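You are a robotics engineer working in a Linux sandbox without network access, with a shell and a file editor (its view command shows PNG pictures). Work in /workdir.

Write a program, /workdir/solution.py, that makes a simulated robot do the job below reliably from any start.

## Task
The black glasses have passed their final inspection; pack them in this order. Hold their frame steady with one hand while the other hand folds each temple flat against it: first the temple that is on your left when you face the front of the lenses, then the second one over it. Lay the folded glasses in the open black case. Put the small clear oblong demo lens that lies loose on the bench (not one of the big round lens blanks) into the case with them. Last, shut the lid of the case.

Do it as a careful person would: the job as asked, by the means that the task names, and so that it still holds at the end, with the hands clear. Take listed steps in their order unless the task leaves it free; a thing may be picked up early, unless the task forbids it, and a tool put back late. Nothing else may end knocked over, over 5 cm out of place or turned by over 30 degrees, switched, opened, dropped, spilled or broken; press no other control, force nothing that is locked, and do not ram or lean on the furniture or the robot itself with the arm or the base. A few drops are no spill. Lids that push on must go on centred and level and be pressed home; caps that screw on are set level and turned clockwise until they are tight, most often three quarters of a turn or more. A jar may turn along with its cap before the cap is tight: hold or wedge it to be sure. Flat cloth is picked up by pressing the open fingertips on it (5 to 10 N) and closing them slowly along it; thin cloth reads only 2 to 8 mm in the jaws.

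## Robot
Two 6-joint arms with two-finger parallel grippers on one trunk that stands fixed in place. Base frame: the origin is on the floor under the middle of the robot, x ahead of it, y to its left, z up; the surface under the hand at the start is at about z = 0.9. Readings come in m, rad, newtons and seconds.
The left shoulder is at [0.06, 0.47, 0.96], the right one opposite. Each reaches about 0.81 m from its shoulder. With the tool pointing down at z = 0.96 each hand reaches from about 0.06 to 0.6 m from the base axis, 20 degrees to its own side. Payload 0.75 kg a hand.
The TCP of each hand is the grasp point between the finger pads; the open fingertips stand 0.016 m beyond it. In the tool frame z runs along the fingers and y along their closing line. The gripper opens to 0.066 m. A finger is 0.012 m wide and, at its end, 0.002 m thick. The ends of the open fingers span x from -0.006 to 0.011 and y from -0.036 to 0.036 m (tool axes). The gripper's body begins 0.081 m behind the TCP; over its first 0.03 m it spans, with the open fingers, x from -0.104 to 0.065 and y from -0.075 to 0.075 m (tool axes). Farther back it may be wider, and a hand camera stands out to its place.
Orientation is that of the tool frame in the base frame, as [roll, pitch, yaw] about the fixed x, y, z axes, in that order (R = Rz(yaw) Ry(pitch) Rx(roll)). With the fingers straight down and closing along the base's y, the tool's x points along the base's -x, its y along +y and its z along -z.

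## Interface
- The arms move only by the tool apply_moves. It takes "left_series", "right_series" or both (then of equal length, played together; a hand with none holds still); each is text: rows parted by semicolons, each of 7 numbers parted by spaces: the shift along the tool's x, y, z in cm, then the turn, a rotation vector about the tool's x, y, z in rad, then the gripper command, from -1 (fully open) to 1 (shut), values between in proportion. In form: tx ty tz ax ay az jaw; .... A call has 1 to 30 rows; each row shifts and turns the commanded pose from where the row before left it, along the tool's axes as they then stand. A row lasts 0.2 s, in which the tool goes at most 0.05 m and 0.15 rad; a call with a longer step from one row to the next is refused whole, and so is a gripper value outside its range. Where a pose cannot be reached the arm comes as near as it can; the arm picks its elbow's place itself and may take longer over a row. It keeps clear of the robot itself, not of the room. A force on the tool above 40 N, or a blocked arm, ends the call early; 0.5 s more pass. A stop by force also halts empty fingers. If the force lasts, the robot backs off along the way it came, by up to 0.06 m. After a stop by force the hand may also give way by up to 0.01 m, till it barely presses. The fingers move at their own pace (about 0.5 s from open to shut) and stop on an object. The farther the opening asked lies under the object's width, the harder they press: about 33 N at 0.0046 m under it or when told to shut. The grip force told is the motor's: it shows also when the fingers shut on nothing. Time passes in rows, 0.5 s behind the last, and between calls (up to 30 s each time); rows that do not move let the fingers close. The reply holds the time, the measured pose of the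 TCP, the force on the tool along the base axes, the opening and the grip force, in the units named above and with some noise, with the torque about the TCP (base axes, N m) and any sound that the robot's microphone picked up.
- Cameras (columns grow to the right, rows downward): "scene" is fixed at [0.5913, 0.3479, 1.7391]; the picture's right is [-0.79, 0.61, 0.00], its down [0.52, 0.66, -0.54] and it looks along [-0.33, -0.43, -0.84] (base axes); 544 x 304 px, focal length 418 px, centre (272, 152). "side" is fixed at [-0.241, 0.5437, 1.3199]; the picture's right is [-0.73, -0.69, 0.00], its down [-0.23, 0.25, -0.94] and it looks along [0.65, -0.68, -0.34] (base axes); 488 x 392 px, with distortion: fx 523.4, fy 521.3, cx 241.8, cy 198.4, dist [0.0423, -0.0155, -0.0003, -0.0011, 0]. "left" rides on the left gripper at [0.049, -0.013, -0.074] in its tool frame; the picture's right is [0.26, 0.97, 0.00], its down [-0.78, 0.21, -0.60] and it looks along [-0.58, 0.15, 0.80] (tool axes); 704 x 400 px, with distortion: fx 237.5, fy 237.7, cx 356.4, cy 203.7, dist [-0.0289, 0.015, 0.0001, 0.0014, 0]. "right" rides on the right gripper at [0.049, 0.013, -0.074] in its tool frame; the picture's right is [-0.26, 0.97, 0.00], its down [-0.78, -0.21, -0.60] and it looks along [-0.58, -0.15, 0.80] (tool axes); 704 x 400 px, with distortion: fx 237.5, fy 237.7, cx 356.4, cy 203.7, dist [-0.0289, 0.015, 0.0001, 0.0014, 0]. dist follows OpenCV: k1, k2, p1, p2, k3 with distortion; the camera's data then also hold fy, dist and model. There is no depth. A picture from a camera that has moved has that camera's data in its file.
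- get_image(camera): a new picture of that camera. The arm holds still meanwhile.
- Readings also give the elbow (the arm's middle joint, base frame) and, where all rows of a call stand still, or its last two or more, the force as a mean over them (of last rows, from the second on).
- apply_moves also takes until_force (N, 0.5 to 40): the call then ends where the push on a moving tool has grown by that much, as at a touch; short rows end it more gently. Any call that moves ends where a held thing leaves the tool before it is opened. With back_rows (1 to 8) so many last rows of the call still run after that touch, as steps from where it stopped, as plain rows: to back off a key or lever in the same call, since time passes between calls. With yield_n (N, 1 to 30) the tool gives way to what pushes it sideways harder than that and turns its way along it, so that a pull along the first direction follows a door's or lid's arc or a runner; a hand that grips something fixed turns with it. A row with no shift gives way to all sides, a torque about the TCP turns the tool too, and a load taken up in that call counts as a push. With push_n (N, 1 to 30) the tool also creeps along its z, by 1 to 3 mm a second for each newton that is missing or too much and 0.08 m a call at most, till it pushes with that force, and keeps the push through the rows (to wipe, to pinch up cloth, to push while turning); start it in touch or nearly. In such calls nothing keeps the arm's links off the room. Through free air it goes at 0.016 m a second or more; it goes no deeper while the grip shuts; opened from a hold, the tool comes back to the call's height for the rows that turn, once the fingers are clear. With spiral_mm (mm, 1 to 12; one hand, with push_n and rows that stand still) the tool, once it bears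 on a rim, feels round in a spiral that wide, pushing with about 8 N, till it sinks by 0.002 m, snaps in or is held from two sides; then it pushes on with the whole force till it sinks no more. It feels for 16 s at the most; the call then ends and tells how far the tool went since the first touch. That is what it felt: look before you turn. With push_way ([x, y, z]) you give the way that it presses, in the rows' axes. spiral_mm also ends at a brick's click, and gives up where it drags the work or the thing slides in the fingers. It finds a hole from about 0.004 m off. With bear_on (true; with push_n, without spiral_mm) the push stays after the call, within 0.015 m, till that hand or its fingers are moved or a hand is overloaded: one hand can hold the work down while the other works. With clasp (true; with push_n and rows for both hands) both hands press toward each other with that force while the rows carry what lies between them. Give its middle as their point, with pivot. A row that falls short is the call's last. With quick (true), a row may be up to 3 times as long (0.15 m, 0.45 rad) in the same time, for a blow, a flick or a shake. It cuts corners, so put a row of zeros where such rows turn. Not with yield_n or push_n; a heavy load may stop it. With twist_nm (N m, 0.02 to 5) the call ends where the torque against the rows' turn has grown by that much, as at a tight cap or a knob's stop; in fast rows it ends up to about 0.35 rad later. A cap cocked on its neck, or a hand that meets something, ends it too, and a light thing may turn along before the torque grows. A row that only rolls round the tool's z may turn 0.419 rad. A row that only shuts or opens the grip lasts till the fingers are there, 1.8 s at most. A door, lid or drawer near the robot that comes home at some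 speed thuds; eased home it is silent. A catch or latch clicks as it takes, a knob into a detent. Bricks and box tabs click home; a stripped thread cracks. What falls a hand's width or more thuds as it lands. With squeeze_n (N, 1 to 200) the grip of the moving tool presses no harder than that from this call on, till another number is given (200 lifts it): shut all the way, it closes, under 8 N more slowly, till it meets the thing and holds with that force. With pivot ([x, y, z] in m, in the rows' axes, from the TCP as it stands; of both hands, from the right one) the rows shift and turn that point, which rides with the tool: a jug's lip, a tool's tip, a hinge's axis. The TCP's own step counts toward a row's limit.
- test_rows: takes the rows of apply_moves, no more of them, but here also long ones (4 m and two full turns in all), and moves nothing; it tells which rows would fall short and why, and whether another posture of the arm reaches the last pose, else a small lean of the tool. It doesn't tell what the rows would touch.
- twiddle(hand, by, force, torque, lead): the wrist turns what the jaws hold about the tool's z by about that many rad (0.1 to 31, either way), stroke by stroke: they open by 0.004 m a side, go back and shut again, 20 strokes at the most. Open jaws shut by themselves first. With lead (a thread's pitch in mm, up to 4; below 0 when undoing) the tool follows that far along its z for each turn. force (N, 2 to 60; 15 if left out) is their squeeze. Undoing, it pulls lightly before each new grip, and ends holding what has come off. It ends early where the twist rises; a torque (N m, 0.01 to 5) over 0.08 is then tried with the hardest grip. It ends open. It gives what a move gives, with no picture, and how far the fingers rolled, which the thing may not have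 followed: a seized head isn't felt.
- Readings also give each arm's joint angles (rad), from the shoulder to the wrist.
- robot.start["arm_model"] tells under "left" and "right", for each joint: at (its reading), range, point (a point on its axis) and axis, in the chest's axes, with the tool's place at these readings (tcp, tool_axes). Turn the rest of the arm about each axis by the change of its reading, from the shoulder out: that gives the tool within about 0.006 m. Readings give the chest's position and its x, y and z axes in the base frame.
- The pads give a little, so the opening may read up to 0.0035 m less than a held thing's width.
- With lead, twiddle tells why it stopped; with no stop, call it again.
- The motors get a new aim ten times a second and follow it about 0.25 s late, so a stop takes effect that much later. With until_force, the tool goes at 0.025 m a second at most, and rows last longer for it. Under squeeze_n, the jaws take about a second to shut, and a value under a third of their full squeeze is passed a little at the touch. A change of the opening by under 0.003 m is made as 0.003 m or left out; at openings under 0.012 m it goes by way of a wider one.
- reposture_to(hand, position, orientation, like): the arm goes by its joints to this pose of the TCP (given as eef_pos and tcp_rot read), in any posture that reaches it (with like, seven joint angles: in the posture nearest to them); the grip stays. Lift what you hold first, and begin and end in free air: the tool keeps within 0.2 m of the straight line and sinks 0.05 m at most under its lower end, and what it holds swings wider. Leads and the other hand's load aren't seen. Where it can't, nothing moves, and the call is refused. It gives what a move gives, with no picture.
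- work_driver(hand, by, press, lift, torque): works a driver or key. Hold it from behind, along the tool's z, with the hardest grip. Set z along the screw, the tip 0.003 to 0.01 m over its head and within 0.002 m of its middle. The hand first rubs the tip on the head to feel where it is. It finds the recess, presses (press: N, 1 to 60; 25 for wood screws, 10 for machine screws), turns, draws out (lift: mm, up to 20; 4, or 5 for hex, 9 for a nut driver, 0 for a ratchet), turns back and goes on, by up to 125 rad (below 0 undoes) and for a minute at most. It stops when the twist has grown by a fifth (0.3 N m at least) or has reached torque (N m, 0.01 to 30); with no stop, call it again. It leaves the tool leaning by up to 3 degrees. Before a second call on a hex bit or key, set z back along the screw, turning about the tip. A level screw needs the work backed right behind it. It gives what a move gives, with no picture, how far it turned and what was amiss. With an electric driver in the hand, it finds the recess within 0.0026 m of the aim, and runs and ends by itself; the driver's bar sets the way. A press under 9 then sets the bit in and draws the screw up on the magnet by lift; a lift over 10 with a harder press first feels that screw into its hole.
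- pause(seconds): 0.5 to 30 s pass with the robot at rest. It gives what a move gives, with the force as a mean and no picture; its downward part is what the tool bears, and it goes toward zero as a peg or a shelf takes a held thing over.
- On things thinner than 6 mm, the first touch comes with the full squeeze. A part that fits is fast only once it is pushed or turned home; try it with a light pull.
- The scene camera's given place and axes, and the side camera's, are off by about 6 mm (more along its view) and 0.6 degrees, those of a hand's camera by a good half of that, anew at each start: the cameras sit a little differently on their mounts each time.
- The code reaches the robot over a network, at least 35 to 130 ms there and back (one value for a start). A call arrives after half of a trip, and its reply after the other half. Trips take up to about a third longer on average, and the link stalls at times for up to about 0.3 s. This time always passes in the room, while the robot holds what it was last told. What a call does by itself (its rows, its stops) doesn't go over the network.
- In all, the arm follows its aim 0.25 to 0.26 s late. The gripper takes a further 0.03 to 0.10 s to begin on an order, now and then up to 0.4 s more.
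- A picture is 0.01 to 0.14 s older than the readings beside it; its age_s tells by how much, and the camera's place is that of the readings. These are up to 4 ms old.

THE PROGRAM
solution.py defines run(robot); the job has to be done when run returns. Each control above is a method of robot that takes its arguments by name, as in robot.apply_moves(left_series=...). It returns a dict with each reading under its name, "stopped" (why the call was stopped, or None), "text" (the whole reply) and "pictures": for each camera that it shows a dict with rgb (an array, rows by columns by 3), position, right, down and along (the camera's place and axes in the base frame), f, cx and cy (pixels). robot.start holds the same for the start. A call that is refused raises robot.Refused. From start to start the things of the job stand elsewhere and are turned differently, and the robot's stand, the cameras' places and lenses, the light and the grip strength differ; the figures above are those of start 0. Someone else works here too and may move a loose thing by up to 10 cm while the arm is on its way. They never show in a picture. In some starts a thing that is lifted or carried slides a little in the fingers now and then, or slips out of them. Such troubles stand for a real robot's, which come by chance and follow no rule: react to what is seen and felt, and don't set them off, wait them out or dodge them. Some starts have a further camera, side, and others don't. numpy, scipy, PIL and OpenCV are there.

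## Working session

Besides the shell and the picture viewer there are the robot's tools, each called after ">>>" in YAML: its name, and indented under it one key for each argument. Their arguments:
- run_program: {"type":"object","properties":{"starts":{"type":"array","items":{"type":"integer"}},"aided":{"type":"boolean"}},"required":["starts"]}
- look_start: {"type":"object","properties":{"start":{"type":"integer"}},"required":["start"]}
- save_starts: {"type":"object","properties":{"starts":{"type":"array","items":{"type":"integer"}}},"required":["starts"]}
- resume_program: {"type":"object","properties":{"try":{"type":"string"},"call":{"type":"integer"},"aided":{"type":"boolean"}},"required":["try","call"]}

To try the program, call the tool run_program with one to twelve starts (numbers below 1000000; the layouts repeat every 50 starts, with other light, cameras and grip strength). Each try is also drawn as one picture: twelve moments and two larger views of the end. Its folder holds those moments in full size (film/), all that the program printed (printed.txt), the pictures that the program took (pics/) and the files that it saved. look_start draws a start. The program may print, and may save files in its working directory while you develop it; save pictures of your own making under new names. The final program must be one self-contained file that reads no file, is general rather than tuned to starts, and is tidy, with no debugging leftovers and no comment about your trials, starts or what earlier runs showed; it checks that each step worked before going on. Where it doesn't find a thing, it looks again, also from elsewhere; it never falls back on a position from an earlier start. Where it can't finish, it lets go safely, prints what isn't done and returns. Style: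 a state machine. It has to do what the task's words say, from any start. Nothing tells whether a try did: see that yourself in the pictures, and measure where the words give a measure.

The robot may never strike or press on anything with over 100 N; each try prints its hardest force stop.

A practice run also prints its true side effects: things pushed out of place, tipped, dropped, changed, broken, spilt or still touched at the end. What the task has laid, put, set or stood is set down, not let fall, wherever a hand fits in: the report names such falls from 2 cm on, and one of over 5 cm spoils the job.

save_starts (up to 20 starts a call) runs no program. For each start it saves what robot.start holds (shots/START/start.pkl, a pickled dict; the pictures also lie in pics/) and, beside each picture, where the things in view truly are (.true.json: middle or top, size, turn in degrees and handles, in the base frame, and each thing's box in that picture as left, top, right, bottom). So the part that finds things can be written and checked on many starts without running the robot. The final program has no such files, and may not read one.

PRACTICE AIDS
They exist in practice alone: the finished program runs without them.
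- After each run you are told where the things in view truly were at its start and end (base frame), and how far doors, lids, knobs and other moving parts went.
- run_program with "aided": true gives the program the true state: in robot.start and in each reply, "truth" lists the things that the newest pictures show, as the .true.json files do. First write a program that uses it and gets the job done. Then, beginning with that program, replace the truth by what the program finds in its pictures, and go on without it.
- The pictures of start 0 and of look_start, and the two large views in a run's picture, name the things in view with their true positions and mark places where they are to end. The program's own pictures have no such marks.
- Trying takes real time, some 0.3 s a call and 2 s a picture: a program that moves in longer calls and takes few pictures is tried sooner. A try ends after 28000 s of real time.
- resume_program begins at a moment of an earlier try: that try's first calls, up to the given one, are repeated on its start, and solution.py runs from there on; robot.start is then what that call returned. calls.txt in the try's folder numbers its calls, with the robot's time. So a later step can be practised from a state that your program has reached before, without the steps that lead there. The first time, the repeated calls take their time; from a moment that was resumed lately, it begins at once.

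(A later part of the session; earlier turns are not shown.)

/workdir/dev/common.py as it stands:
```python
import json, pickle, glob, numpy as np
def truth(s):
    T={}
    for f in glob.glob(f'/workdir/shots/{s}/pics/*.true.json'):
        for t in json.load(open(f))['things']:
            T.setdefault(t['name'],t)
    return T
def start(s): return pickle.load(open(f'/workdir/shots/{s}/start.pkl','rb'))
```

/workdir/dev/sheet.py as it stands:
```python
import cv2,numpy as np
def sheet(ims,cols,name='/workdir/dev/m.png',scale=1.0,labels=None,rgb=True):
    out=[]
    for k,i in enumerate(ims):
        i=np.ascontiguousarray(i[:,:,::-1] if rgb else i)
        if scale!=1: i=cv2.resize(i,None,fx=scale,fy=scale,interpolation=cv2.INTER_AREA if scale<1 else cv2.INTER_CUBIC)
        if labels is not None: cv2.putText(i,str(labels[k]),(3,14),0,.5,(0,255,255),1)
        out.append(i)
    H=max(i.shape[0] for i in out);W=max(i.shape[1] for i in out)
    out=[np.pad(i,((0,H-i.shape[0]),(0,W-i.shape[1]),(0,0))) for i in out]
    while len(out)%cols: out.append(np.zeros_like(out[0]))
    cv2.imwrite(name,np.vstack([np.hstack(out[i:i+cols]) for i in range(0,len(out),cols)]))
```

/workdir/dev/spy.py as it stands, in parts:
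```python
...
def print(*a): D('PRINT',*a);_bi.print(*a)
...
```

```bash
cd /workdir/dev; cat spy.py lib.py tr.sh ed.py t_plan.py
```

```text
# ======== dev harness
import pickle as _pk, traceback as _tb, time as _time, builtins as _bi
np.set_printoptions(precision=4,suppress=True,linewidth=200)
NAMES=('glasses','left temple','right temple','demo lens','glasses case','black case lid')
class Spy:
    def __init__(s,robot):
        s._r=robot;s.start=robot.start;s.Refused=robot.Refused;s.n=0;s.truth={};s.log=[];s.t=0;s._see(robot.start)
    def _see(s,r):
        for t in r.get('truth',[]): s.truth[t['name']]=t
        s.t=r.get('time_s',s.t);s.last=r
    def __getattr__(s,name):
        f=getattr(s._r,name)
        def call(**k):
            r=f(**k);s.n+=1;s._see(r)
            if 'heard' in r.get('text','') : D(r['text'][r['text'].find('heard'):][:80].split('\n')[0])
            if r.get('stopped'): D('STOPPED',r['stopped'])
            s.log.append((s.n,name,k,{a:b for a,b in r.items() if a not in('pictures','truth')},{n:t for n,t in s.truth.items() if n in NAMES}))
            return r
        return call
SPY=None;VIEWS=[];TRACE=[];EXTRA={};FITS=[]
def D(*a): TRACE.append('%4d %4.0f '%(SPY.n,SPY.t)+' '.join(map(str,a)))
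def print(*a): D('PRINT',*a);_bi.print(*a)
def tell(t):
    return '%s %s rot %s ang %s sup %.2f/%d'%(type(t).__name__,(t.pose[:3,3]*1e3).round(1),np.degrees(Rotation.from_matrix(t.pose[:3,:3]).as_euler('xyz')).round(1),np.degrees(t.angles).round(1),t.support,t.probes)
def tru():
    T=SPY.truth;o=[]
    for n in NAMES:
        if n in T: o.append('%s %s'%(n[0],T[n]['now']) if 'temple' in n or 'lid' in n else '%s %s y%s t%s'%(n[-4:],(np.array(T[n]['centre'])*1e3).round().astype(int),T[n]['yaw'],T[n]['tilt']))
    return ' '.join(o)
_vi=View.__init__
def _vinit(s,picture,arm,other):
    _vi(s,picture,arm,other)
    if SPY: s.n=SPY.n;VIEWS.append(dict(n=SPY.n,side=arm.side,read=arm.read,width=arm.width,oread=other.read,owidth=other.width,pic={k:v for k,v in picture.items() if k!='rgb'},truth=SPY.log[-1][4] if SPY.log else {}))
View.__init__=_vinit
def _after(cls,name,fn):
    f=getattr(cls,name)
    def g(*a,**k):
        r=f(*a,**k);fn(r,*a,**k);return r
    setattr(cls,name,g)
def _keep(tag,t,views): FITS.append((SPY.n,tag,type(t).__name__,t.pose,t.angles,[v.n for v in views],t.support,t.probes))
def _track(r,s,kind,views): D('  track',tell(r),'newest %.2f/%d'%(lambda t:(t.support,t.probes))(r.placed(r.pose).judge(views[-1:])));_keep('track',r,views)
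_after(Hands,'track',_track)
def _load(r,s,arm,v):
    t=s.plan.held[arm];t=t.placed(t.pose).judge([v.from_frame(v.tool)]);_keep('load',t,[v]);T=SPY.truth.get(t.NAME)
    D('  load',tell(t),'w %.4f'%arm.width,'' if not T else 'err %s tilt %s/%.0f'%(((s.plan.in_hand(arm).pose[:3,3]-T['centre'])*1e3).round(),T['tilt'],np.degrees(np.arccos(s.plan.in_hand(arm).pose[2,2]))))
_after(Hands,'refit_load',_load)
_after(Hands,'temple_angle',lambda r,s,h,t:D('  temple',tell(s.plan.held[h]),'|',tru()))
_after(Hands,'measure_lid',lambda r,s:D('  lid',tell(s.plan.things[Case])))
_after(Hands,'survey',lambda r,s:[D('  found',tell(t)) for t in list(s.plan.things.values())+list(s.missing.values())]+[D('  edge',s.plan.room.edge)])
_after(Hands,'find',lambda r,s,k:D('  found',tell(s.plan.things[k])))
_after(Hands,'check_packed',lambda r,s,a:[D('  packed',tell(s.plan.packed[k])[:-11],'%.2f'%s.plan.things[k].support) for k in s.plan.packed])
_after(Hands,'grasp',lambda r,s,arm,g:D('  grasp',arm.side,'%.4f'%arm.width))
_lose=Hands.lose
def _l(s,t,why): D('  lose',tell(t),why);_lose(s,t,why)
Hands.lose=_l
def _snap(job):
    h=job.hands;r,job.robot,job.body.robot=job.robot,None,None
    try: _pk.dump(_Dump(job),open('state_%d.pkl'%SPY.n,'wb'))
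    finally: job.robot=job.body.robot=r
class _P(_pk.Pickler):
    def reducer_override(s,o):
        if isinstance(o,type) and globals().get(o.__name__) is o: return str,('@'+o.__name__,)
        return NotImplemented
def _Dump(job):
    h=job.hands;p=h.plan;side=lambda a:a.side;th=lambda t:(type(t).__name__,t.pose,t.angles)
    d=dict(arms=[dict(a.__dict__) for a in job.body.arms],truth=SPY.truth,n=SPY.n)
    if p: d.update(room={k:v for k,v in p.room.__dict__.items() if k in('height','edge')},things=[th(t) for t in p.things.values()],held={a.side:th(t) for a,t in p.held.items()},packed=[k.__name__ for k in p.packed],
        grips={a.side:tuple(g) for a,g in p.grips.items()},exits={a.side:e for a,e in h.exits.items()},missing=[th(t) for t in h.missing.values()],errand=job.errand and (job.errand[0].side,job.errand[1] and tuple(job.errand[1]),job.errand[2] and th(job.errand[2])))
    return d
def _G(g): return Grip(*g[:4],g[4] if isinstance(g[4],tuple) else (g[4]-.0035,g[4]+.0035))
def restore(d,robot):
    job=Job.__new__(Job);job.robot=robot;b=job.body=Body.__new__(Body);b.robot=robot;b.clicked=False
    b.left,b.right=b.arms=Arm.__new__(Arm),Arm.__new__(Arm)
    for a,x in zip(b.arms,d['arms']): a.__dict__.update(x)
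    A=dict(left=b.left,right=b.right);th=lambda t:globals()[t[0]](t[1],t[2]);h=job.hands=Hands(b)
    room=Room.__new__(Room);room.plan=floor_plan(Room.XS,Room.YS,BENCH);room.__dict__.update(d['room']);room.leave_out([])
    p=h.plan=Planner(b,room);p.things={type(t):t for t in map(th,d['things'])};p.held={A[a]:th(t) for a,t in d['held'].items()};[p.note_packed(p.things[globals()[k]]) for k in d['packed'] if Case in p.things]
    p.grips={A[a]:_G(g) for a,g in d['grips'].items()};h.exits={A[a]:e for a,e in d['exits'].items()};h.missing={type(t):t for t in map(th,d['missing'])}
    e=d['errand'];job.errand=Errand(A[e[0]],e[1] and _G(e[1]),e[2] and th(e[2])) if e else Errand(b.left,None,None)
    return job
for _s in State:
    if _s is not State.DONE:
        def _w(name=_s.name,f=getattr(Job,_s.name.lower())):
            def g(job):
                if SPY: D(name,'cpu %.0f'%_time.process_time(),'|',tru());_snap(job)
                return f(job)
            return g
        setattr(Job,_s.name.lower(),_w())
RESUME=None
def run(robot):
    global SPY
    SPY=Spy(robot);t=_time.time()
    try:
        if RESUME:
            d=_pk.load(open('/workdir/runs/%s/state_%d.pkl'%RESUME,'rb'));job=restore(d,SPY);SPY.n=d['n'];SPY.truth.update(d['truth']);Job.survey=lambda j:State.RECOVER
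        else: job=Job(SPY)
        job.run()
    except Exception: D(_tb.format_exc());raise
    finally:
        st={k:v for k,v in robot.start.items() if k!='pictures'};st['pictures']={c:{k:v for k,v in p.items() if k!='rgb'} for c,p in robot.start.get('pictures',{}).items()}
        _pk.dump(dict(start=st,views=VIEWS,log=SPY.log,extra=EXTRA,fits=FITS),open('log.pkl','wb'))
        D('END real %.0f s, cpu %.0f s'%(_time.time()-t,_time.process_time()),'|',tru());open('trace.txt','w').write('\n'.join(TRACE)+'\n')

def _lt(r,s,goals):
    if r: g,(a,sh)=r;D('  lidgrip goal %.0f shift %.3f phi %.0f cant %.0f'%(np.degrees(a),sh,np.degrees(np.arctan2(g.pose[2,2],g.pose[1,2])),np.degrees(np.arcsin(g.pose[0,2]))))
_after(Planner,'lid_turn',_lt)
_after(Planner,'errand',lambda e,s,t:D('  errand',e.arm.side,'lean %.0f'%np.degrees(np.arccos(-e.grip.pose[2,2])),tell(e.spot) if e.spot else ''))
import glob,pickle,os,sys
_src=''.join(open(f).read() for f in sorted(glob.glob('/workdir/dev/parts/p*.py')))
exec(compile(_src,'parts','exec'),globals())
from common import truth,start
from sheet import sheet
np.set_printoptions(precision=4,suppress=True,linewidth=200)
deg=np.degrees
def objT(t): return frame(rz(rad(t['yaw'])),t['centre'])
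class Fake:
    def __init__(s,st): s.start=st
def load(run,cal=True):
    L=pickle.load(open(f'/workdir/runs/{run}/log.pkl','rb'));b=Body(Fake(L['start']));V=[]
    F={h:iter([f for f in sorted(glob.glob(f'/workdir/runs/{run}/pics/*_{h}.png'),key=lambda f:int(os.path.basename(f).split('_')[0])) if '/000_' not in f]) for h in('left','right')}
    for v in L['views']:
        a=b.left if v['side']=='left' else b.right;o=b.other(a)
        a.read,a.width,o.read,o.width=v['read'],v['width'],v['oread'],v['owidth']
        im=cv2.imread(next(F[v['side']]))[...,::-1]
        w=View(dict(v['pic'],rgb=im),a,o);w.n=v['n'];w.truth=v['truth'];V.append(w)
    if cal:
        calibrate(b.arms,V[:16])
        for v in V:v.place()
    return L,b,V
def old_views(s):
    V,x=pickle.load(open(f'/workdir/dev/V{s}.pkl','rb'));st=start(s);out=[]
    for v in V:
        h=v['h'] if isinstance(v['h'],str) else ('left','right')[v['h']]
        p=st['pictures'][h];w=View.__new__(View);w.rgb=np.ascontiguousarray(v['rgb']);w.focal=np.array([p['f'],p['fy']]);w.centre=np.array([p['cx'],p['cy']]);w.bend=np.array(p['dist'],float)
        w.pose=v['M'];w.hidden=v['mask']>0;w.layers={};w.arm=h;out.append(w)
    return out
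def overlay(thing,v,scale=2,pad=25,color=True):
    P=thing.points();px=v.project(P);idx,n,half=thing.edges(v,px);ok=v.sees(P[idx]);im=cv2.resize(v.rgb,None,fx=scale,fy=scale,interpolation=cv2.INTER_CUBIC)
    if ok.sum()<3: return None
    hit=thing.feel(v,np.arange(-4,4.1,.5))[2][:,5:-5].max(1);q=(px[idx]+n*half[:,None])[ok]
    for p,h in zip(q,hit): cv2.circle(im,fixed((p+.5)*scale-.5).tolist(),10,(0,255,0) if h>.5 else (0,120,255),-1,shift=3)
    lo=np.maximum(q.min(0)-pad,0)*scale;hi=(q.max(0)+pad)*scale
    return im[int(lo[1]):int(hi[1]),int(lo[0]):int(hi[0])]
def gallery(ims,cols=4,size=(400,280),labels=None,name='/workdir/dev/m.png'):
    out=[]
    for i in ims:
        if i is None or i.size==0: i=np.zeros((10,10,3),np.uint8)
        f=min(size[0]/i.shape[1],size[1]/i.shape[0]);i=cv2.resize(i,None,fx=f,fy=f,interpolation=cv2.INTER_AREA if f<1 else cv2.INTER_LINEAR)[:size[1],:size[0]]
        out.append(np.pad(i,((0,size[1]-i.shape[0]),(0,size[0]-i.shape[1]),(0,0))))
    sheet(out,cols,name=name,labels=labels)
def show(t,T=None):
    T=np.eye(4) if T is None else T
    return '%s rot %s ang %s sup %.2f n %d'%(((t.pose[:3,3]-T[:3,3])*1e3).round(1),deg(turn_of(t.pose[:3,:3]@T[:3,:3].T)).round(1),deg(t.angles).round(1),t.support,t.probes)
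def runviews(run,cal):
    """views of a resumed run, calibrated by another run"""
    _,b,_=load(cal);Lg=pickle.load(open(f'/workdir/runs/{run}/log.pkl','rb'));V=[]
    F={h:iter([f for f in sorted(glob.glob(f'/workdir/runs/{run}/pics/*_{h}.png'),key=lambda f:int(os.path.basename(f).split('_')[0])) if '/000_' not in f][-sum(v['side']==h for v in Lg['views']):]) for h in('left','right')}
    for v in Lg['views']:
        a=b.left if v['side']=='left' else b.right;o=b.other(a)
        a.read,a.width,o.read,o.width=v['read'],v['width'],v['oread'],v['owidth']
        w=View(dict(v['pic'],rgb=cv2.imread(next(F[v['side']]))[...,::-1]),a,o);w.n=v['n'];w.truth=v['truth'];V.append(w)
    return Lg,b,V
def full(thing,v,scale=1.0):
    """whole picture with the model drawn on it"""
    im=cv2.resize(v.rgb,None,fx=scale,fy=scale,interpolation=cv2.INTER_CUBIC).copy();P=thing.points();px=v.project(P);idx,n,half=thing.edges(v,px);ok=v.sees(P[idx])
    for p in px[v.depth(P)>.02]: cv2.circle(im,fixed((p+.5)*scale-.5).tolist(),6,(255,0,255),-1,shift=3)
    if ok.sum():
        hit=thing.feel(v,np.arange(-4,4.1,.5))[2][:,5:-5].max(1)
        for p,h in zip((px[idx]+n*half[:,None])[ok],hit): cv2.circle(im,fixed((p+.5)*scale-.5).tolist(),12,(0,255,0) if h>.5 else (0,120,255),-1,shift=3)
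    return im
def fits(L,V,n,tag=None):
    f=[f for f in L['fits'] if f[0]==n and tag in(None,f[1])][-1];t=globals()[f[2]](f[3],f[4]);W=[v for v in V if v.n in f[5]]
    return t,[v.from_frame(v.tool) for v in W] if f[1]=='load' else W
#!/bin/bash
# tr.sh run from to [width]
awk -v a=${2:-0} -v b=${3:-9999} '$1>=a && $1<=b' /workdir/runs/$1/trace.txt | sed -E 's/ +/ /g; s/\[ /[/g; s/ \]/]/g; s/\.0 / /g; s/\. / /g; s/ang \[\] //' | cut -c1-${4:-170}
def sub(f,a,b,c=1):
    import glob
    if not f.endswith('.py'): f=glob.glob('/workdir/dev/parts/%s*'%f)[0]
    s=open(f).read();assert s.count(a)>=1,(f,a);open(f,'w').write(s.replace(a,b,c))
def cut(f,a,z,b):
    """replace from a up to (not including) z"""
    import glob
    f=glob.glob('/workdir/dev/parts/%s*'%f)[0];s=open(f).read();i=s.index(a);j=s.index(z,i+1) if z else len(s);open(f,'w').write(s[:i]+b+s[j:])
from lib import *
import time
def synth(s,base):
    """room of a start made by shifting a real map"""
    r=copy.copy(base);d=SHIFT[s];r.height=ndimage.shift(base.height,(round(d[0]/.01),round(d[1]/.01)),order=0,mode='nearest');r.edge=base.edge+d[0];return r
def things(s):
    T=truth(s);C=objT(T['glasses case']);c=Case(C,[rad(138)])
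    if T['glasses case']['tilt']>30: c=c.placed(C@frame(rx(-rad(42))))
    return {Glasses:Glasses(objT(T['glasses']),[0,0]),Case:c,Lens:Lens(objT(T['demo lens']))}
def shift(s):
    T,T0=truth(s),truth(0)
    for n in('lens spray','precision screwdriver','rinse bottle','spray button'):
        if n in T: return np.subtract(T[n]['centre'],T0[n]['centre'])[:2]
    E=[t for f in glob.glob(f'/workdir/shots/{s}/pics/*.true.json') for t in __import__('json').load(open(f))['things'] if t['name']=='lens envelope']
    if E:
        x=E[0]['centre'][0]-.547;y=min(t['centre'][1] for t in E)+.12;return np.array([round(x/.05)*.05,round(y/.05)*.05])
    return np.array([.1,0])
SHIFT={s:shift(s) for s in range(40)}
def lean(g): return round(deg(np.arccos(-g.pose[2,2])))
base=Room.__new__(Room);base.__dict__.update(pickle.load(open('/workdir/dev/room0.pkl','rb')));base.height[(base.height<.13)&(base.plan[...,0]<.48)]=0
def setup(s,T=None):
    b=Body(Fake(start(s)));r=synth(s,base);P=Planner(b,r);P.things=T or things(s);r.leave_out(P.things.values())
    for a in b.arms: a.read=P.home(a)
    return b,P
def lidinfo(g,goal): return 'lid %.0f%s phi %.0f c%.0f'%(deg(goal[0]),'P' if goal[1] else '',deg(np.arctan2(g.pose[2,2],g.pose[1,2])),deg(np.arcsin(g.pose[0,2])))
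def dry(b,P):
    out=[]
    try:
        if P.things[Case].tipped:
            t=P.lid_turn([(rad(132),0.),(rad(138),0.)])
            if not t: raise Setback('right')
            out.append(lidinfo(*t));P.note(P.things[Case].standing(*t[1]))
        for kind in(Glasses,Lens):
            for k in range(5):
                th=P.things[kind];e=P.errand(th);P.grips[e.arm]=e.grip;o='%s%d/%.0f'%(e.arm.side[0],lean(e.grip),1e3*P.grip_slack(e.arm,th,e.grip,-1));load_=th.placed(inverse(e.grip.pose))
                if e.spot: out.append(o+'>(%.2f %.2f %.0f)'%(*e.spot.pose[:2,3],deg(heading(e.spot.pose))));P.note(e.spot);continue
                if not th.ready:
                    q,sl=P.station(e.arm,load_);o+=' st%.0f z%.2f'%(sl*1e3,(e.arm.forward(q)@load_.pose)[2,3]);load_=load_.bent(FOLDED)
                be,sl=P.stowage(e.arm,load_,-.004)
                if be is None:
                    P.held[e.arm]=load_;e.arm.read=q;del P.things[kind];sp=P.free_spot(e.arm);P.held={};e.arm.read=P.home(e.arm);P.note(sp);out.append(o+' down(%.2f %.2f)'%tuple(sp.pose[:2,3]));continue
                out.append(o+' sw%.0f'%(sl*1e3));P.note_packed(load_.placed(P.things[Case].pose@be[0]));break
            else: raise Setback('loop')
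            out.append('|')
        for k in range(4):
            now=P.things[Case].angles[0]
            if now<=rad(92): break
            goals=[(rad(76),0.),(rad(82),0.),(rad(88),0.),(rad(88),.025)]+[(now-st,0.) for st in rad([35,20]) if now-st>rad(88)]
            t=P.lid_turn(goals)
            if not t: out.append('!!STUCK %.0f'%deg(now));break
            out.append(lidinfo(*t));P.note(P.things[Case].standing(*t[1]))
        out.append('push %.0f'%deg(np.arccos(-P.lid_axes()[2,2])))
    except Setback as e: out.append('!!'+str(e))
    return ' '.join(out)
if __name__=='__main__':
  for s in map(int,sys.argv[1:]) if sys.argv[1:] else range(40):
    t=time.time();print(s,dry(*setup(s)),'%.0fs'%(time.time()-t))
```

```bash
cd /workdir/dev; ls ../runs | tail -12; ./tr.sh 021_start4 0 999 190; cat ../runs/021_start4/printed.txt; ls ../runs/021_start4 | head -30
```

```text
016_start1
017_start1
017_start2
017_start3
017_start4
018_start3
019_start3
020_start1
021_start10
021_start2
021_start36
021_start4
 0 0 SURVEY cpu 0 | sses [364 -103 918] y-48 t0 l 0 r 0 lens [427 -267 902] y-18 t0 case [392 138 915] y-89 t0 b 138.0
 24 21 found Case [391.8 136 917.2] rot [0.3 -0.3 -89.9] ang [138.3] sup 0.84/1399
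 24 21 found Glasses [363.7 -103.7 920.] rot [0.4 -0 -48.5] ang [0.3 -0.] sup 0.89/1774
 24 21 found Lens [425 -268.4 904.3] rot [0.1 -0.1 -17.9] sup 0.65/442
 24 21 edge 0.29000000000000004
 24 21 TAKE_GLASSES cpu 12 | sses [364 -103 918] y-48 t0 l 0 r 0 lens [427 -267 902] y-18 t0 case [392 138 915] y-89 t0 b 138.0
 24 21 errand right lean 34 
 27 41 track Glasses [363.5 -102.5 918.9] rot [0.4 0.4 -48.5] ang [0.4 0.] sup 0.59/145 newest 0.59/145
 29 43 track Glasses [363.4 -102.5 918.4] rot [0.8 0.6 -48.6] ang [0.4 0.1] sup 0.52/272 newest 0.46/125
 33 48 grasp right 0.0072
 35 49 load Glasses [25.1 -4.2 35.7] rot [-176.6 -33.9 -6.] ang [0.4 0.1] sup -0.15/83 w 0.0072 err [-1 -2 0.] tilt 0/1
 35 49 FOLD_FIRST cpu 13 | sses [354 -88 945] y-48 t0 l 0.2 r 0 lens [427 -267 902] y-18 t0 case [392 138 915] y-89 t0 b 138.0
 39 64 load Glasses [25.1 -4.2 35.7] rot [-176.6 -33.9 -6.] ang [0.4 0.1] sup -0.21/83 w 0.0072 err [-0 1 0.] tilt 38/38
 40 64 temple Glasses [25.1 -4.2 35.7] rot [-176.6 -33.9 -6.] ang [0 0.1] sup 0.00/0 | sses [349 -62 948] y55 t38 l 0.3 r -0 lens [427 -267 902] y-18 t0 case [392 138 915] y-89 t0 b 138.0
 46 77 temple Glasses [25.1 -4.2 35.7] rot [-176.6 -33.9 -6.] ang [78.5 0.1] sup 0.00/0 | sses [349 -62 946] y55 t38 l 78.1 r -0 lens [427 -267 902] y-18 t0 case [392 138 915] y-89 t0 b 138.
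 48 79 temple Glasses [25.1 -4.2 35.7] rot [-176.6 -33.9 -6.] ang [88 0.1] sup 0.00/0 | sses [349 -62 946] y55 t37 l 87.8 r -0 lens [427 -267 902] y-18 t0 case [392 138 915] y-89 t0 b 138.0
 50 80 temple Glasses [25.1 -4.2 35.7] rot [-176.6 -33.9 -6.] ang [89 0.1] sup 0.00/0 | sses [349 -63 945] y55 t38 l 89 r -0 lens [427 -267 902] y-18 t0 case [392 138 915] y-89 t0 b 138.0
 52 82 temple Glasses [25.1 -4.2 35.7] rot [-176.6 -33.9 -6.] ang [89 0.1] sup 0.00/0 | sses [350 -63 945] y54 t37 l 89 r -0 lens [427 -267 902] y-18 t0 case [392 138 915] y-89 t0 b 138.0
 52 82 FOLD_SECOND cpu 15 | sses [350 -63 945] y54 t37 l 89 r -0 lens [427 -267 902] y-18 t0 case [392 138 915] y-89 t0 b 138.0
 53 82 load Glasses [25.1 -4.2 35.7] rot [-176.6 -33.9 -6.] ang [89 0.1] sup -0.04/109 w 0.0072 err [-1 0 -0.] tilt 37/38
 54 82 temple Glasses [25.1 -4.2 35.7] rot [-176.6 -33.9 -6.] ang [89 0.] sup 0.00/0 | sses [350 -63 945] y54 t37 l 89 r -0 lens [427 -267 902] y-18 t0 case [392 138 915] y-89 t0 b 138.0
 59 92 temple Glasses [25.1 -4.2 35.7] rot [-176.6 -33.9 -6.] ang [89 76.] sup 0.00/0 | sses [349 -63 944] y55 t37 l 89 r 73.8 lens [427 -267 902] y-18 t0 case [392 138 915] y-89 t0 b 138.0
 61 94 temple Glasses [25.1 -4.2 35.7] rot [-176.6 -33.9 -6.] ang [89 84.5] sup 0.00/0 | sses [349 -63 944] y55 t37 l 89 r 83.2 lens [427 -267 902] y-18 t0 case [392 138 915] y-89 t0 b 138.0
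 63 96 temple Glasses [25.1 -4.2 35.7] rot [-176.6 -33.9 -6.] ang [89 84.5] sup 0.00/0 | sses [349 -63 944] y55 t37 l 89 r 83.7 lens [427 -267 902] y-18 t0 case [392 138 915] y-89 t0 b 138.0
 63 96 STOW_GLASSES cpu 17 | sses [349 -63 944] y55 t37 l 89 r 83.7 lens [427 -267 902] y-18 t0 case [392 138 915] y-89 t0 b 138.0
 69 115 track Case [391.8 137.6 916.7] rot [-0.2 -0.5 -90.1] ang [137.4] sup 0.74/295 newest 0.69/153
 69 115 load Glasses [23.6 -5.9 34.4] rot [-175.8 -38.7 -7.1] ang [88.9 84.7] sup 0.80/79 w 0.0072 err [1 -2 1.] tilt 63/67
 71 120 load Glasses [23.6 -5.9 34.4] rot [-175.8 -38.7 -7.1] ang [88.9 84.7] sup 0.73/79 w 0.0072 err [-1 -2 1.] tilt 5/0
 71 120 track Case [391.7 137.6 917.1] rot [0.2 -0.9 -90.2] ang [138.7] sup 0.81/109 newest 0.81/109
 73 121 load Glasses [23.6 -5.9 34.4] rot [-175.8 -38.7 -7.1] ang [88.9 84.7] sup 0.79/79 w 0.0072 err [-1 -2 1.] tilt 5/1
 73 121 track Case [391.5 138 916.8] rot [0.5 -0.9 -90.5] ang [140.5] sup 0.76/197 newest 0.68/87
 83 139 track Case [392.2 138.8 916.8] rot [-0.3 -0.5 -90.] ang [137.9] sup 0.84/483 newest 0.82/162
 83 139 packed Glasses [-2.1 11.5 6.3] rot [-0.6 0.6 176.2] ang [88.8 85.1] 0.84
 83 139 TAKE_LENS cpu 17 | sses [405 141 921] y87 t0 l 89 r 84.6 lens [427 -267 902] y-18 t0 case [392 139 915] y-89 t0 b 138.0
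 83 139 errand right lean 0 Lens [370 -0 902.5] rot [0 0 -60.] sup 0.00/0
 85 144 track Lens [425.4 -268.4 903.4] rot [0 -0.1 -18.5] sup 0.78/80 newest 0.78/80
 87 145 track Lens [425.2 -268.3 902.9] rot [-0 0.1 -18.7] sup 0.84/160 newest 0.85/80
 91 152 grasp right 0.0312
 93 154 load Lens [3 0 14.1] rot [180 0 -0.] sup 0.66/56 w 0.0312 err [-1 -2 2.] tilt 0/0
 93 154 SET_DOWN cpu 18 | sses [405 141 921] y87 t0 l 89 r 84.6 lens [427 -267 932] y-18 t0 case [392 139 915] y-89 t0 b 138.0
 95 157 load Lens [3 0 14.1] rot [180 0 -0.] sup 0.70/56 w 0.0312 err [-0 -2 2.] tilt 8/8
 101 162 load Lens [3 0 14.1] rot [180 0 -0.] sup 0.67/56 w 0.0312 err [0 -2 2.] tilt 4/4
 111 173 track Lens [369.9 0.3 903.2] rot [0.3 0.2 -59.3] sup 0.77/80 newest 0.77/80
 111 173 TAKE_LENS cpu 18 | sses [405 141 921] y87 t0 l 89 r 84.6 lens [370 1 902] y-59 t0 case [392 139 915] y-89 t0 b 138.0
 111 173 errand left lean 30 
 114 184 track Lens [370 -0.2 903.6] rot [0.2 0.1 -59.3] sup 0.89/80 newest 0.89/80
 121 191 track Lens [369.7 -0.1 903.9] rot [-0.2 -0 -59.3] sup 0.93/160 newest 0.91/80
 125 197 grasp left 0.0509
 127 198 load Lens [4.2 0.9 17.9] rot [145.5 -1.6 91.4] sup 0.83/68 w 0.0509 err [-0 -1 2.] tilt 4/5
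 127 198 STOW_LENS cpu 19 | sses [405 141 921] y87 t0 l 89 r 84.6 lens [361 -6 929] y-59 t4 case [392 139 915] y-89 t0 b 138.0
 131 203 track Case [391.8 137.6 916.8] rot [0.6 0.1 -89.9] ang [139.] sup 0.67/348 newest 0.58/187
 131 203 load Lens [4.2 0.9 17.9] rot [145.5 -1.6 91.4] sup 0.47/68 w 0.0509 err [-0 -3 3.] tilt 59/63
 133 208 load Lens [4.2 0.9 17.9] rot [145.5 -1.6 91.4] sup 0.61/68 w 0.0509 err [0 -2 2.] tilt 16/11
 133 208 track Case [392.7 138.4 916.8] rot [0.7 -0 -90.] ang [138.8] sup 0.86/120 newest 0.86/120
 135 210 load Lens [4.2 0.9 17.9] rot [145.5 -1.6 91.4] sup 0.70/68 w 0.0509 err [0 -2 2.] tilt 15/11
 135 210 track Case [392.6 138.4 917.2] rot [0.8 0 -89.9] ang [138.9] sup 0.87/225 newest 0.86/105
 146 229 track Case [391.6 138.8 916.7] rot [1 0.2 -89.9] ang [139.] sup 0.75/519 newest 0.57/190
 146 229 packed Glasses [-1.7 11.8 4.9] rot [-0 0.6 176.3] ang [88.6 85.2] 0.74
 146 229 packed Lens [-1.4 -14.7 -4.4] rot [17.7 1.1 -2.9] 0.60
 146 229 RAISE_LID cpu 19 | sses [404 142 921] y87 t0 l 89 r 84.6 lens [377 141 911] y-93 t19 case [391 140 915] y-90 t0 b 138.0
 146 229 lidgrip goal 119 shift 0.000 phi 24 cant 36
 149 243 track Case [392.9 138.2 917.3] rot [0.6 -0 -89.9] ang [138.4] sup 0.61/74 newest 0.61/74
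 151 245 track Case [393.1 138.4 917.7] rot [0.5 0.2 -90.1] ang [138.4] sup 0.62/138 newest 0.58/64
 156 251 grasp left 0.0120
 165 268 lid Case [387 139.7 916.4] rot [0.3 -0.1 -90.1] ang [123.8] sup 0.72/480
 165 268 RAISE_LID cpu 21 | sses [400 144 921] y87 t0 l 89 r 84.6 lens [372 143 911] y-92 t19 case [387 142 915] y-90 t0 b 123.0
 165 268 lidgrip goal 76 shift 0.000 phi 45 cant -15
 167 272 track Case [385.6 139.1 915.5] rot [0.2 0.3 -89.5] ang [124.9] sup 0.80/83 newest 0.80/83
 171 276 track Case [385.8 139.4 916.2] rot [0.5 0.3 -89.8] ang [124.6] sup 0.75/150 newest 0.66/67
 174 281 grasp left 0.0113
 183 298 lid Case [383.1 139.6 916.2] rot [0.2 0 -89.2] ang [76.6] sup 0.72/411
 183 298 SHUT_LID cpu 22 | sses [397 144 921] y88 t0 l 89 r 84.7 lens [369 143 910] y-90 t19 case [383 142 915] y-89 t0 b 76.1
 185 304 track Case [382.7 139.1 914.7] rot [0 0.3 -88.5] ang [78.2] sup 0.59/80 newest 0.59/80
 187 305 track Case [383 139.5 915.9] rot [-0 -0.3 -89.2] ang [77.4] sup 0.58/120 newest 0.46/41
 189 312 heard: click
 196 321 lid Case [382.9 139.3 915.2] rot [-0 -0.3 -89.2] ang [0.] sup 0.00/0
 196 321 FINISH cpu 23 | sses [397 144 921] y88 t0 l 89 r 84.7 lens [368 143 910] y-90 t18 case [383 142 915] y-89 t0 b 0.2
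 197 325 PRINT The glasses and the lens are packed.
 197 325 END real 437 s, cpu 23 s | sses [397 144 921] y88 t0 l 89 r 84.7 lens [368 143 910] y-90 t18 case [383 142 915] y-89 t0 b 0.2
The glasses and the lens are packed.
calls.txt
film
film.png
log.pkl
pics
printed.txt
solution.py
state_0.pkl
state_111.pkl
state_127.pkl
state_146.pkl
state_165.pkl
state_183.pkl
state_196.pkl
state_24.pkl
state_35.pkl
state_52.pkl
state_63.pkl
state_83.pkl
state_93.pkl
trace.txt
```

```bash
cd /workdir/dev; python3 -c "
from lib import *
for s in range(40):
    T=truth(s);c=T['glasses case'];print(s,np.round(c['centre'],3),c['yaw'],c['tilt'],T.get('black case lid',{}).get('now'),end=' | ' if s%2==0 else '\n')
"; ls ../runs/021_start36; ./tr.sh 021_start36 0 999 190 | head -20
```

```text
0 [0.422 0.156 0.915] 46.0 0 138.0 | 1 [0.468 0.256 0.915] 142.0 0 138.0
2 [0.453 0.135 0.915] 48.0 0 138.0 | 3 [0.356 0.169 0.915] 47.0 0 138.0
4 [0.392 0.138 0.915] -89.0 0 138.0 | 5 [0.409 0.179 0.915] -152.0 0 138.0
6 [0.359 0.206 0.915] 129.0 0 138.0 | 7 [0.442 0.151 0.915] -171.0 0 138.0
8 [0.389 0.246 0.915] 169.0 0 138.0 | 9 [0.43  0.262 0.915] 68.0 0 138.0
10 [0.406 0.066 0.915] 127.0 0 138.0 | 11 [0.507 0.307 0.915] -8.0 0 138.0
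12 [0.367 0.174 0.915] 147.0 0 138.0 | 13 [0.441 0.221 0.915] -137.0 0 138.0
14 [0.375 0.201 0.915] 63.0 0 138.0 | 15 [0.509 0.21  0.915] -92.0 0 138.0
16 [0.508 0.263 0.915] -62.0 0 138.0 | 17 [0.369 0.097 0.915] -1.0 0 138.0
18 [0.492 0.164 0.915] 49.0 0 138.0 | 19 [0.451 0.19  0.915] -26.0 0 138.0
20 [0.512 0.158 0.915] 169.0 0 138.0 | 21 [0.45  0.266 0.915] -19.0 0 138.0
22 [0.411 0.159 0.915] -164.0 0 138.0 | 23 [0.419 0.187 0.915] -138.0 0 138.0
24 [0.375 0.156 0.915] -26.0 0 138.0 | 25 [0.441 0.229 0.915] 153.0 0 138.0
26 [0.432 0.127 0.915] -144.0 0 138.0 | 27 [0.466 0.169 0.915] -30.0 0 138.0
28 [0.418 0.158 0.915] 4.0 0 138.0 | 29 [0.44  0.186 0.915] 77.0 0 138.0
30 [0.383 0.199 0.915] -135.0 0 138.0 | 31 [0.314 0.201 0.915] 103.0 0 138.0
32 [0.501 0.126 0.915] -47.0 0 138.0 | 33 [0.43  0.088 0.915] -86.0 0 138.0
34 [0.431 0.196 0.915] 95.0 0 138.0 | 35 [0.379 0.266 0.915] 9.0 0 138.0
36 [0.549 0.223 0.932] -44.0 42 138.0 | 37 [0.394 0.222 0.915] -174.0 0 138.0
38 [0.557 0.18  0.915] -163.0 0 138.0 | 39 [0.457 0.246 0.915] -42.0 0 138.0
calls.txt
film
film.png
log.pkl
pics
printed.txt
solution.py
state_0.pkl
state_24.pkl
trace.txt
 0 0 SURVEY cpu 0 | sses [366 -80 918] y-93 t0 l 0 r 0 lens [403 -339 902] y156 t0 case [549 223 932] y-44 t42 b 138.0
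 24 21 found Case [555 222.2 932.4] rot [-42 -0.2 -44.3] ang [139.] sup 0.44/779
 24 21 found Glasses [363.8 -78.3 919.7] rot [-0.2 -0.3 -93.4] ang [-0.3 0.1] sup 0.69/1845
 24 21 found Lens [398.1 -337.8 906.1] rot [0.1 0.3 155.5] sup 0.68/370
 24 21 edge 0.33
 24 21 RIGHT_CASE cpu 12 | sses [366 -80 918] y-93 t0 l 0 r 0 lens [403 -339 902] y156 t0 case [549 223 932] y-44 t42 b 138.0
 24 21 PRINT RIGHT_CASE: there is no clear grip on the lid
 24 21 RECOVER cpu 13 | sses [366 -80 918] y-93 t0 l 0 r 0 lens [403 -339 902] y156 t0 case [549 223 932] y-44 t42 b 138.0
 24 21 RIGHT_CASE cpu 13 | sses [366 -80 918] y-93 t0 l 0 r 0 lens [403 -339 902] y156 t0 case [549 223 932] y-44 t42 b 138.0
 24 21 PRINT RIGHT_CASE: there is no clear grip on the lid
 24 21 RECOVER cpu 14 | sses [366 -80 918] y-93 t0 l 0 r 0 lens [403 -339 902] y156 t0 case [549 223 932] y-44 t42 b 138.0
 24 21 RIGHT_CASE cpu 14 | sses [366 -80 918] y-93 t0 l 0 r 0 lens [403 -339 902] y156 t0 case [549 223 932] y-44 t42 b 138.0
 24 21 PRINT RIGHT_CASE: there is no clear grip on the lid
 24 21 RECOVER cpu 15 | sses [366 -80 918] y-93 t0 l 0 r 0 lens [403 -339 902] y156 t0 case [549 223 932] y-44 t42 b 138.0
 24 21 RIGHT_CASE cpu 15 | sses [366 -80 918] y-93 t0 l 0 r 0 lens [403 -339 902] y156 t0 case [549 223 932] y-44 t42 b 138.0
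 24 21 PRINT RIGHT_CASE: there is no clear grip on the lid
 24 21 RECOVER cpu 15 | sses [366 -80 918] y-93 t0 l 0 r 0 lens [403 -339 902] y156 t0 case [549 223 932] y-44 t42 b 138.0
 24 21 RIGHT_CASE cpu 15 | sses [366 -80 918] y-93 t0 l 0 r 0 lens [403 -339 902] y156 t0 case [549 223 932] y-44 t42 b 138.0
 24 21 PRINT RIGHT_CASE: there is no clear grip on the lid
 24 21 RECOVER cpu 16 | sses [366 -80 918] y-93 t0 l 0 r 0 lens [403 -339 902] y156 t0 case [549 223 932] y-44 t42 b 138.0
```

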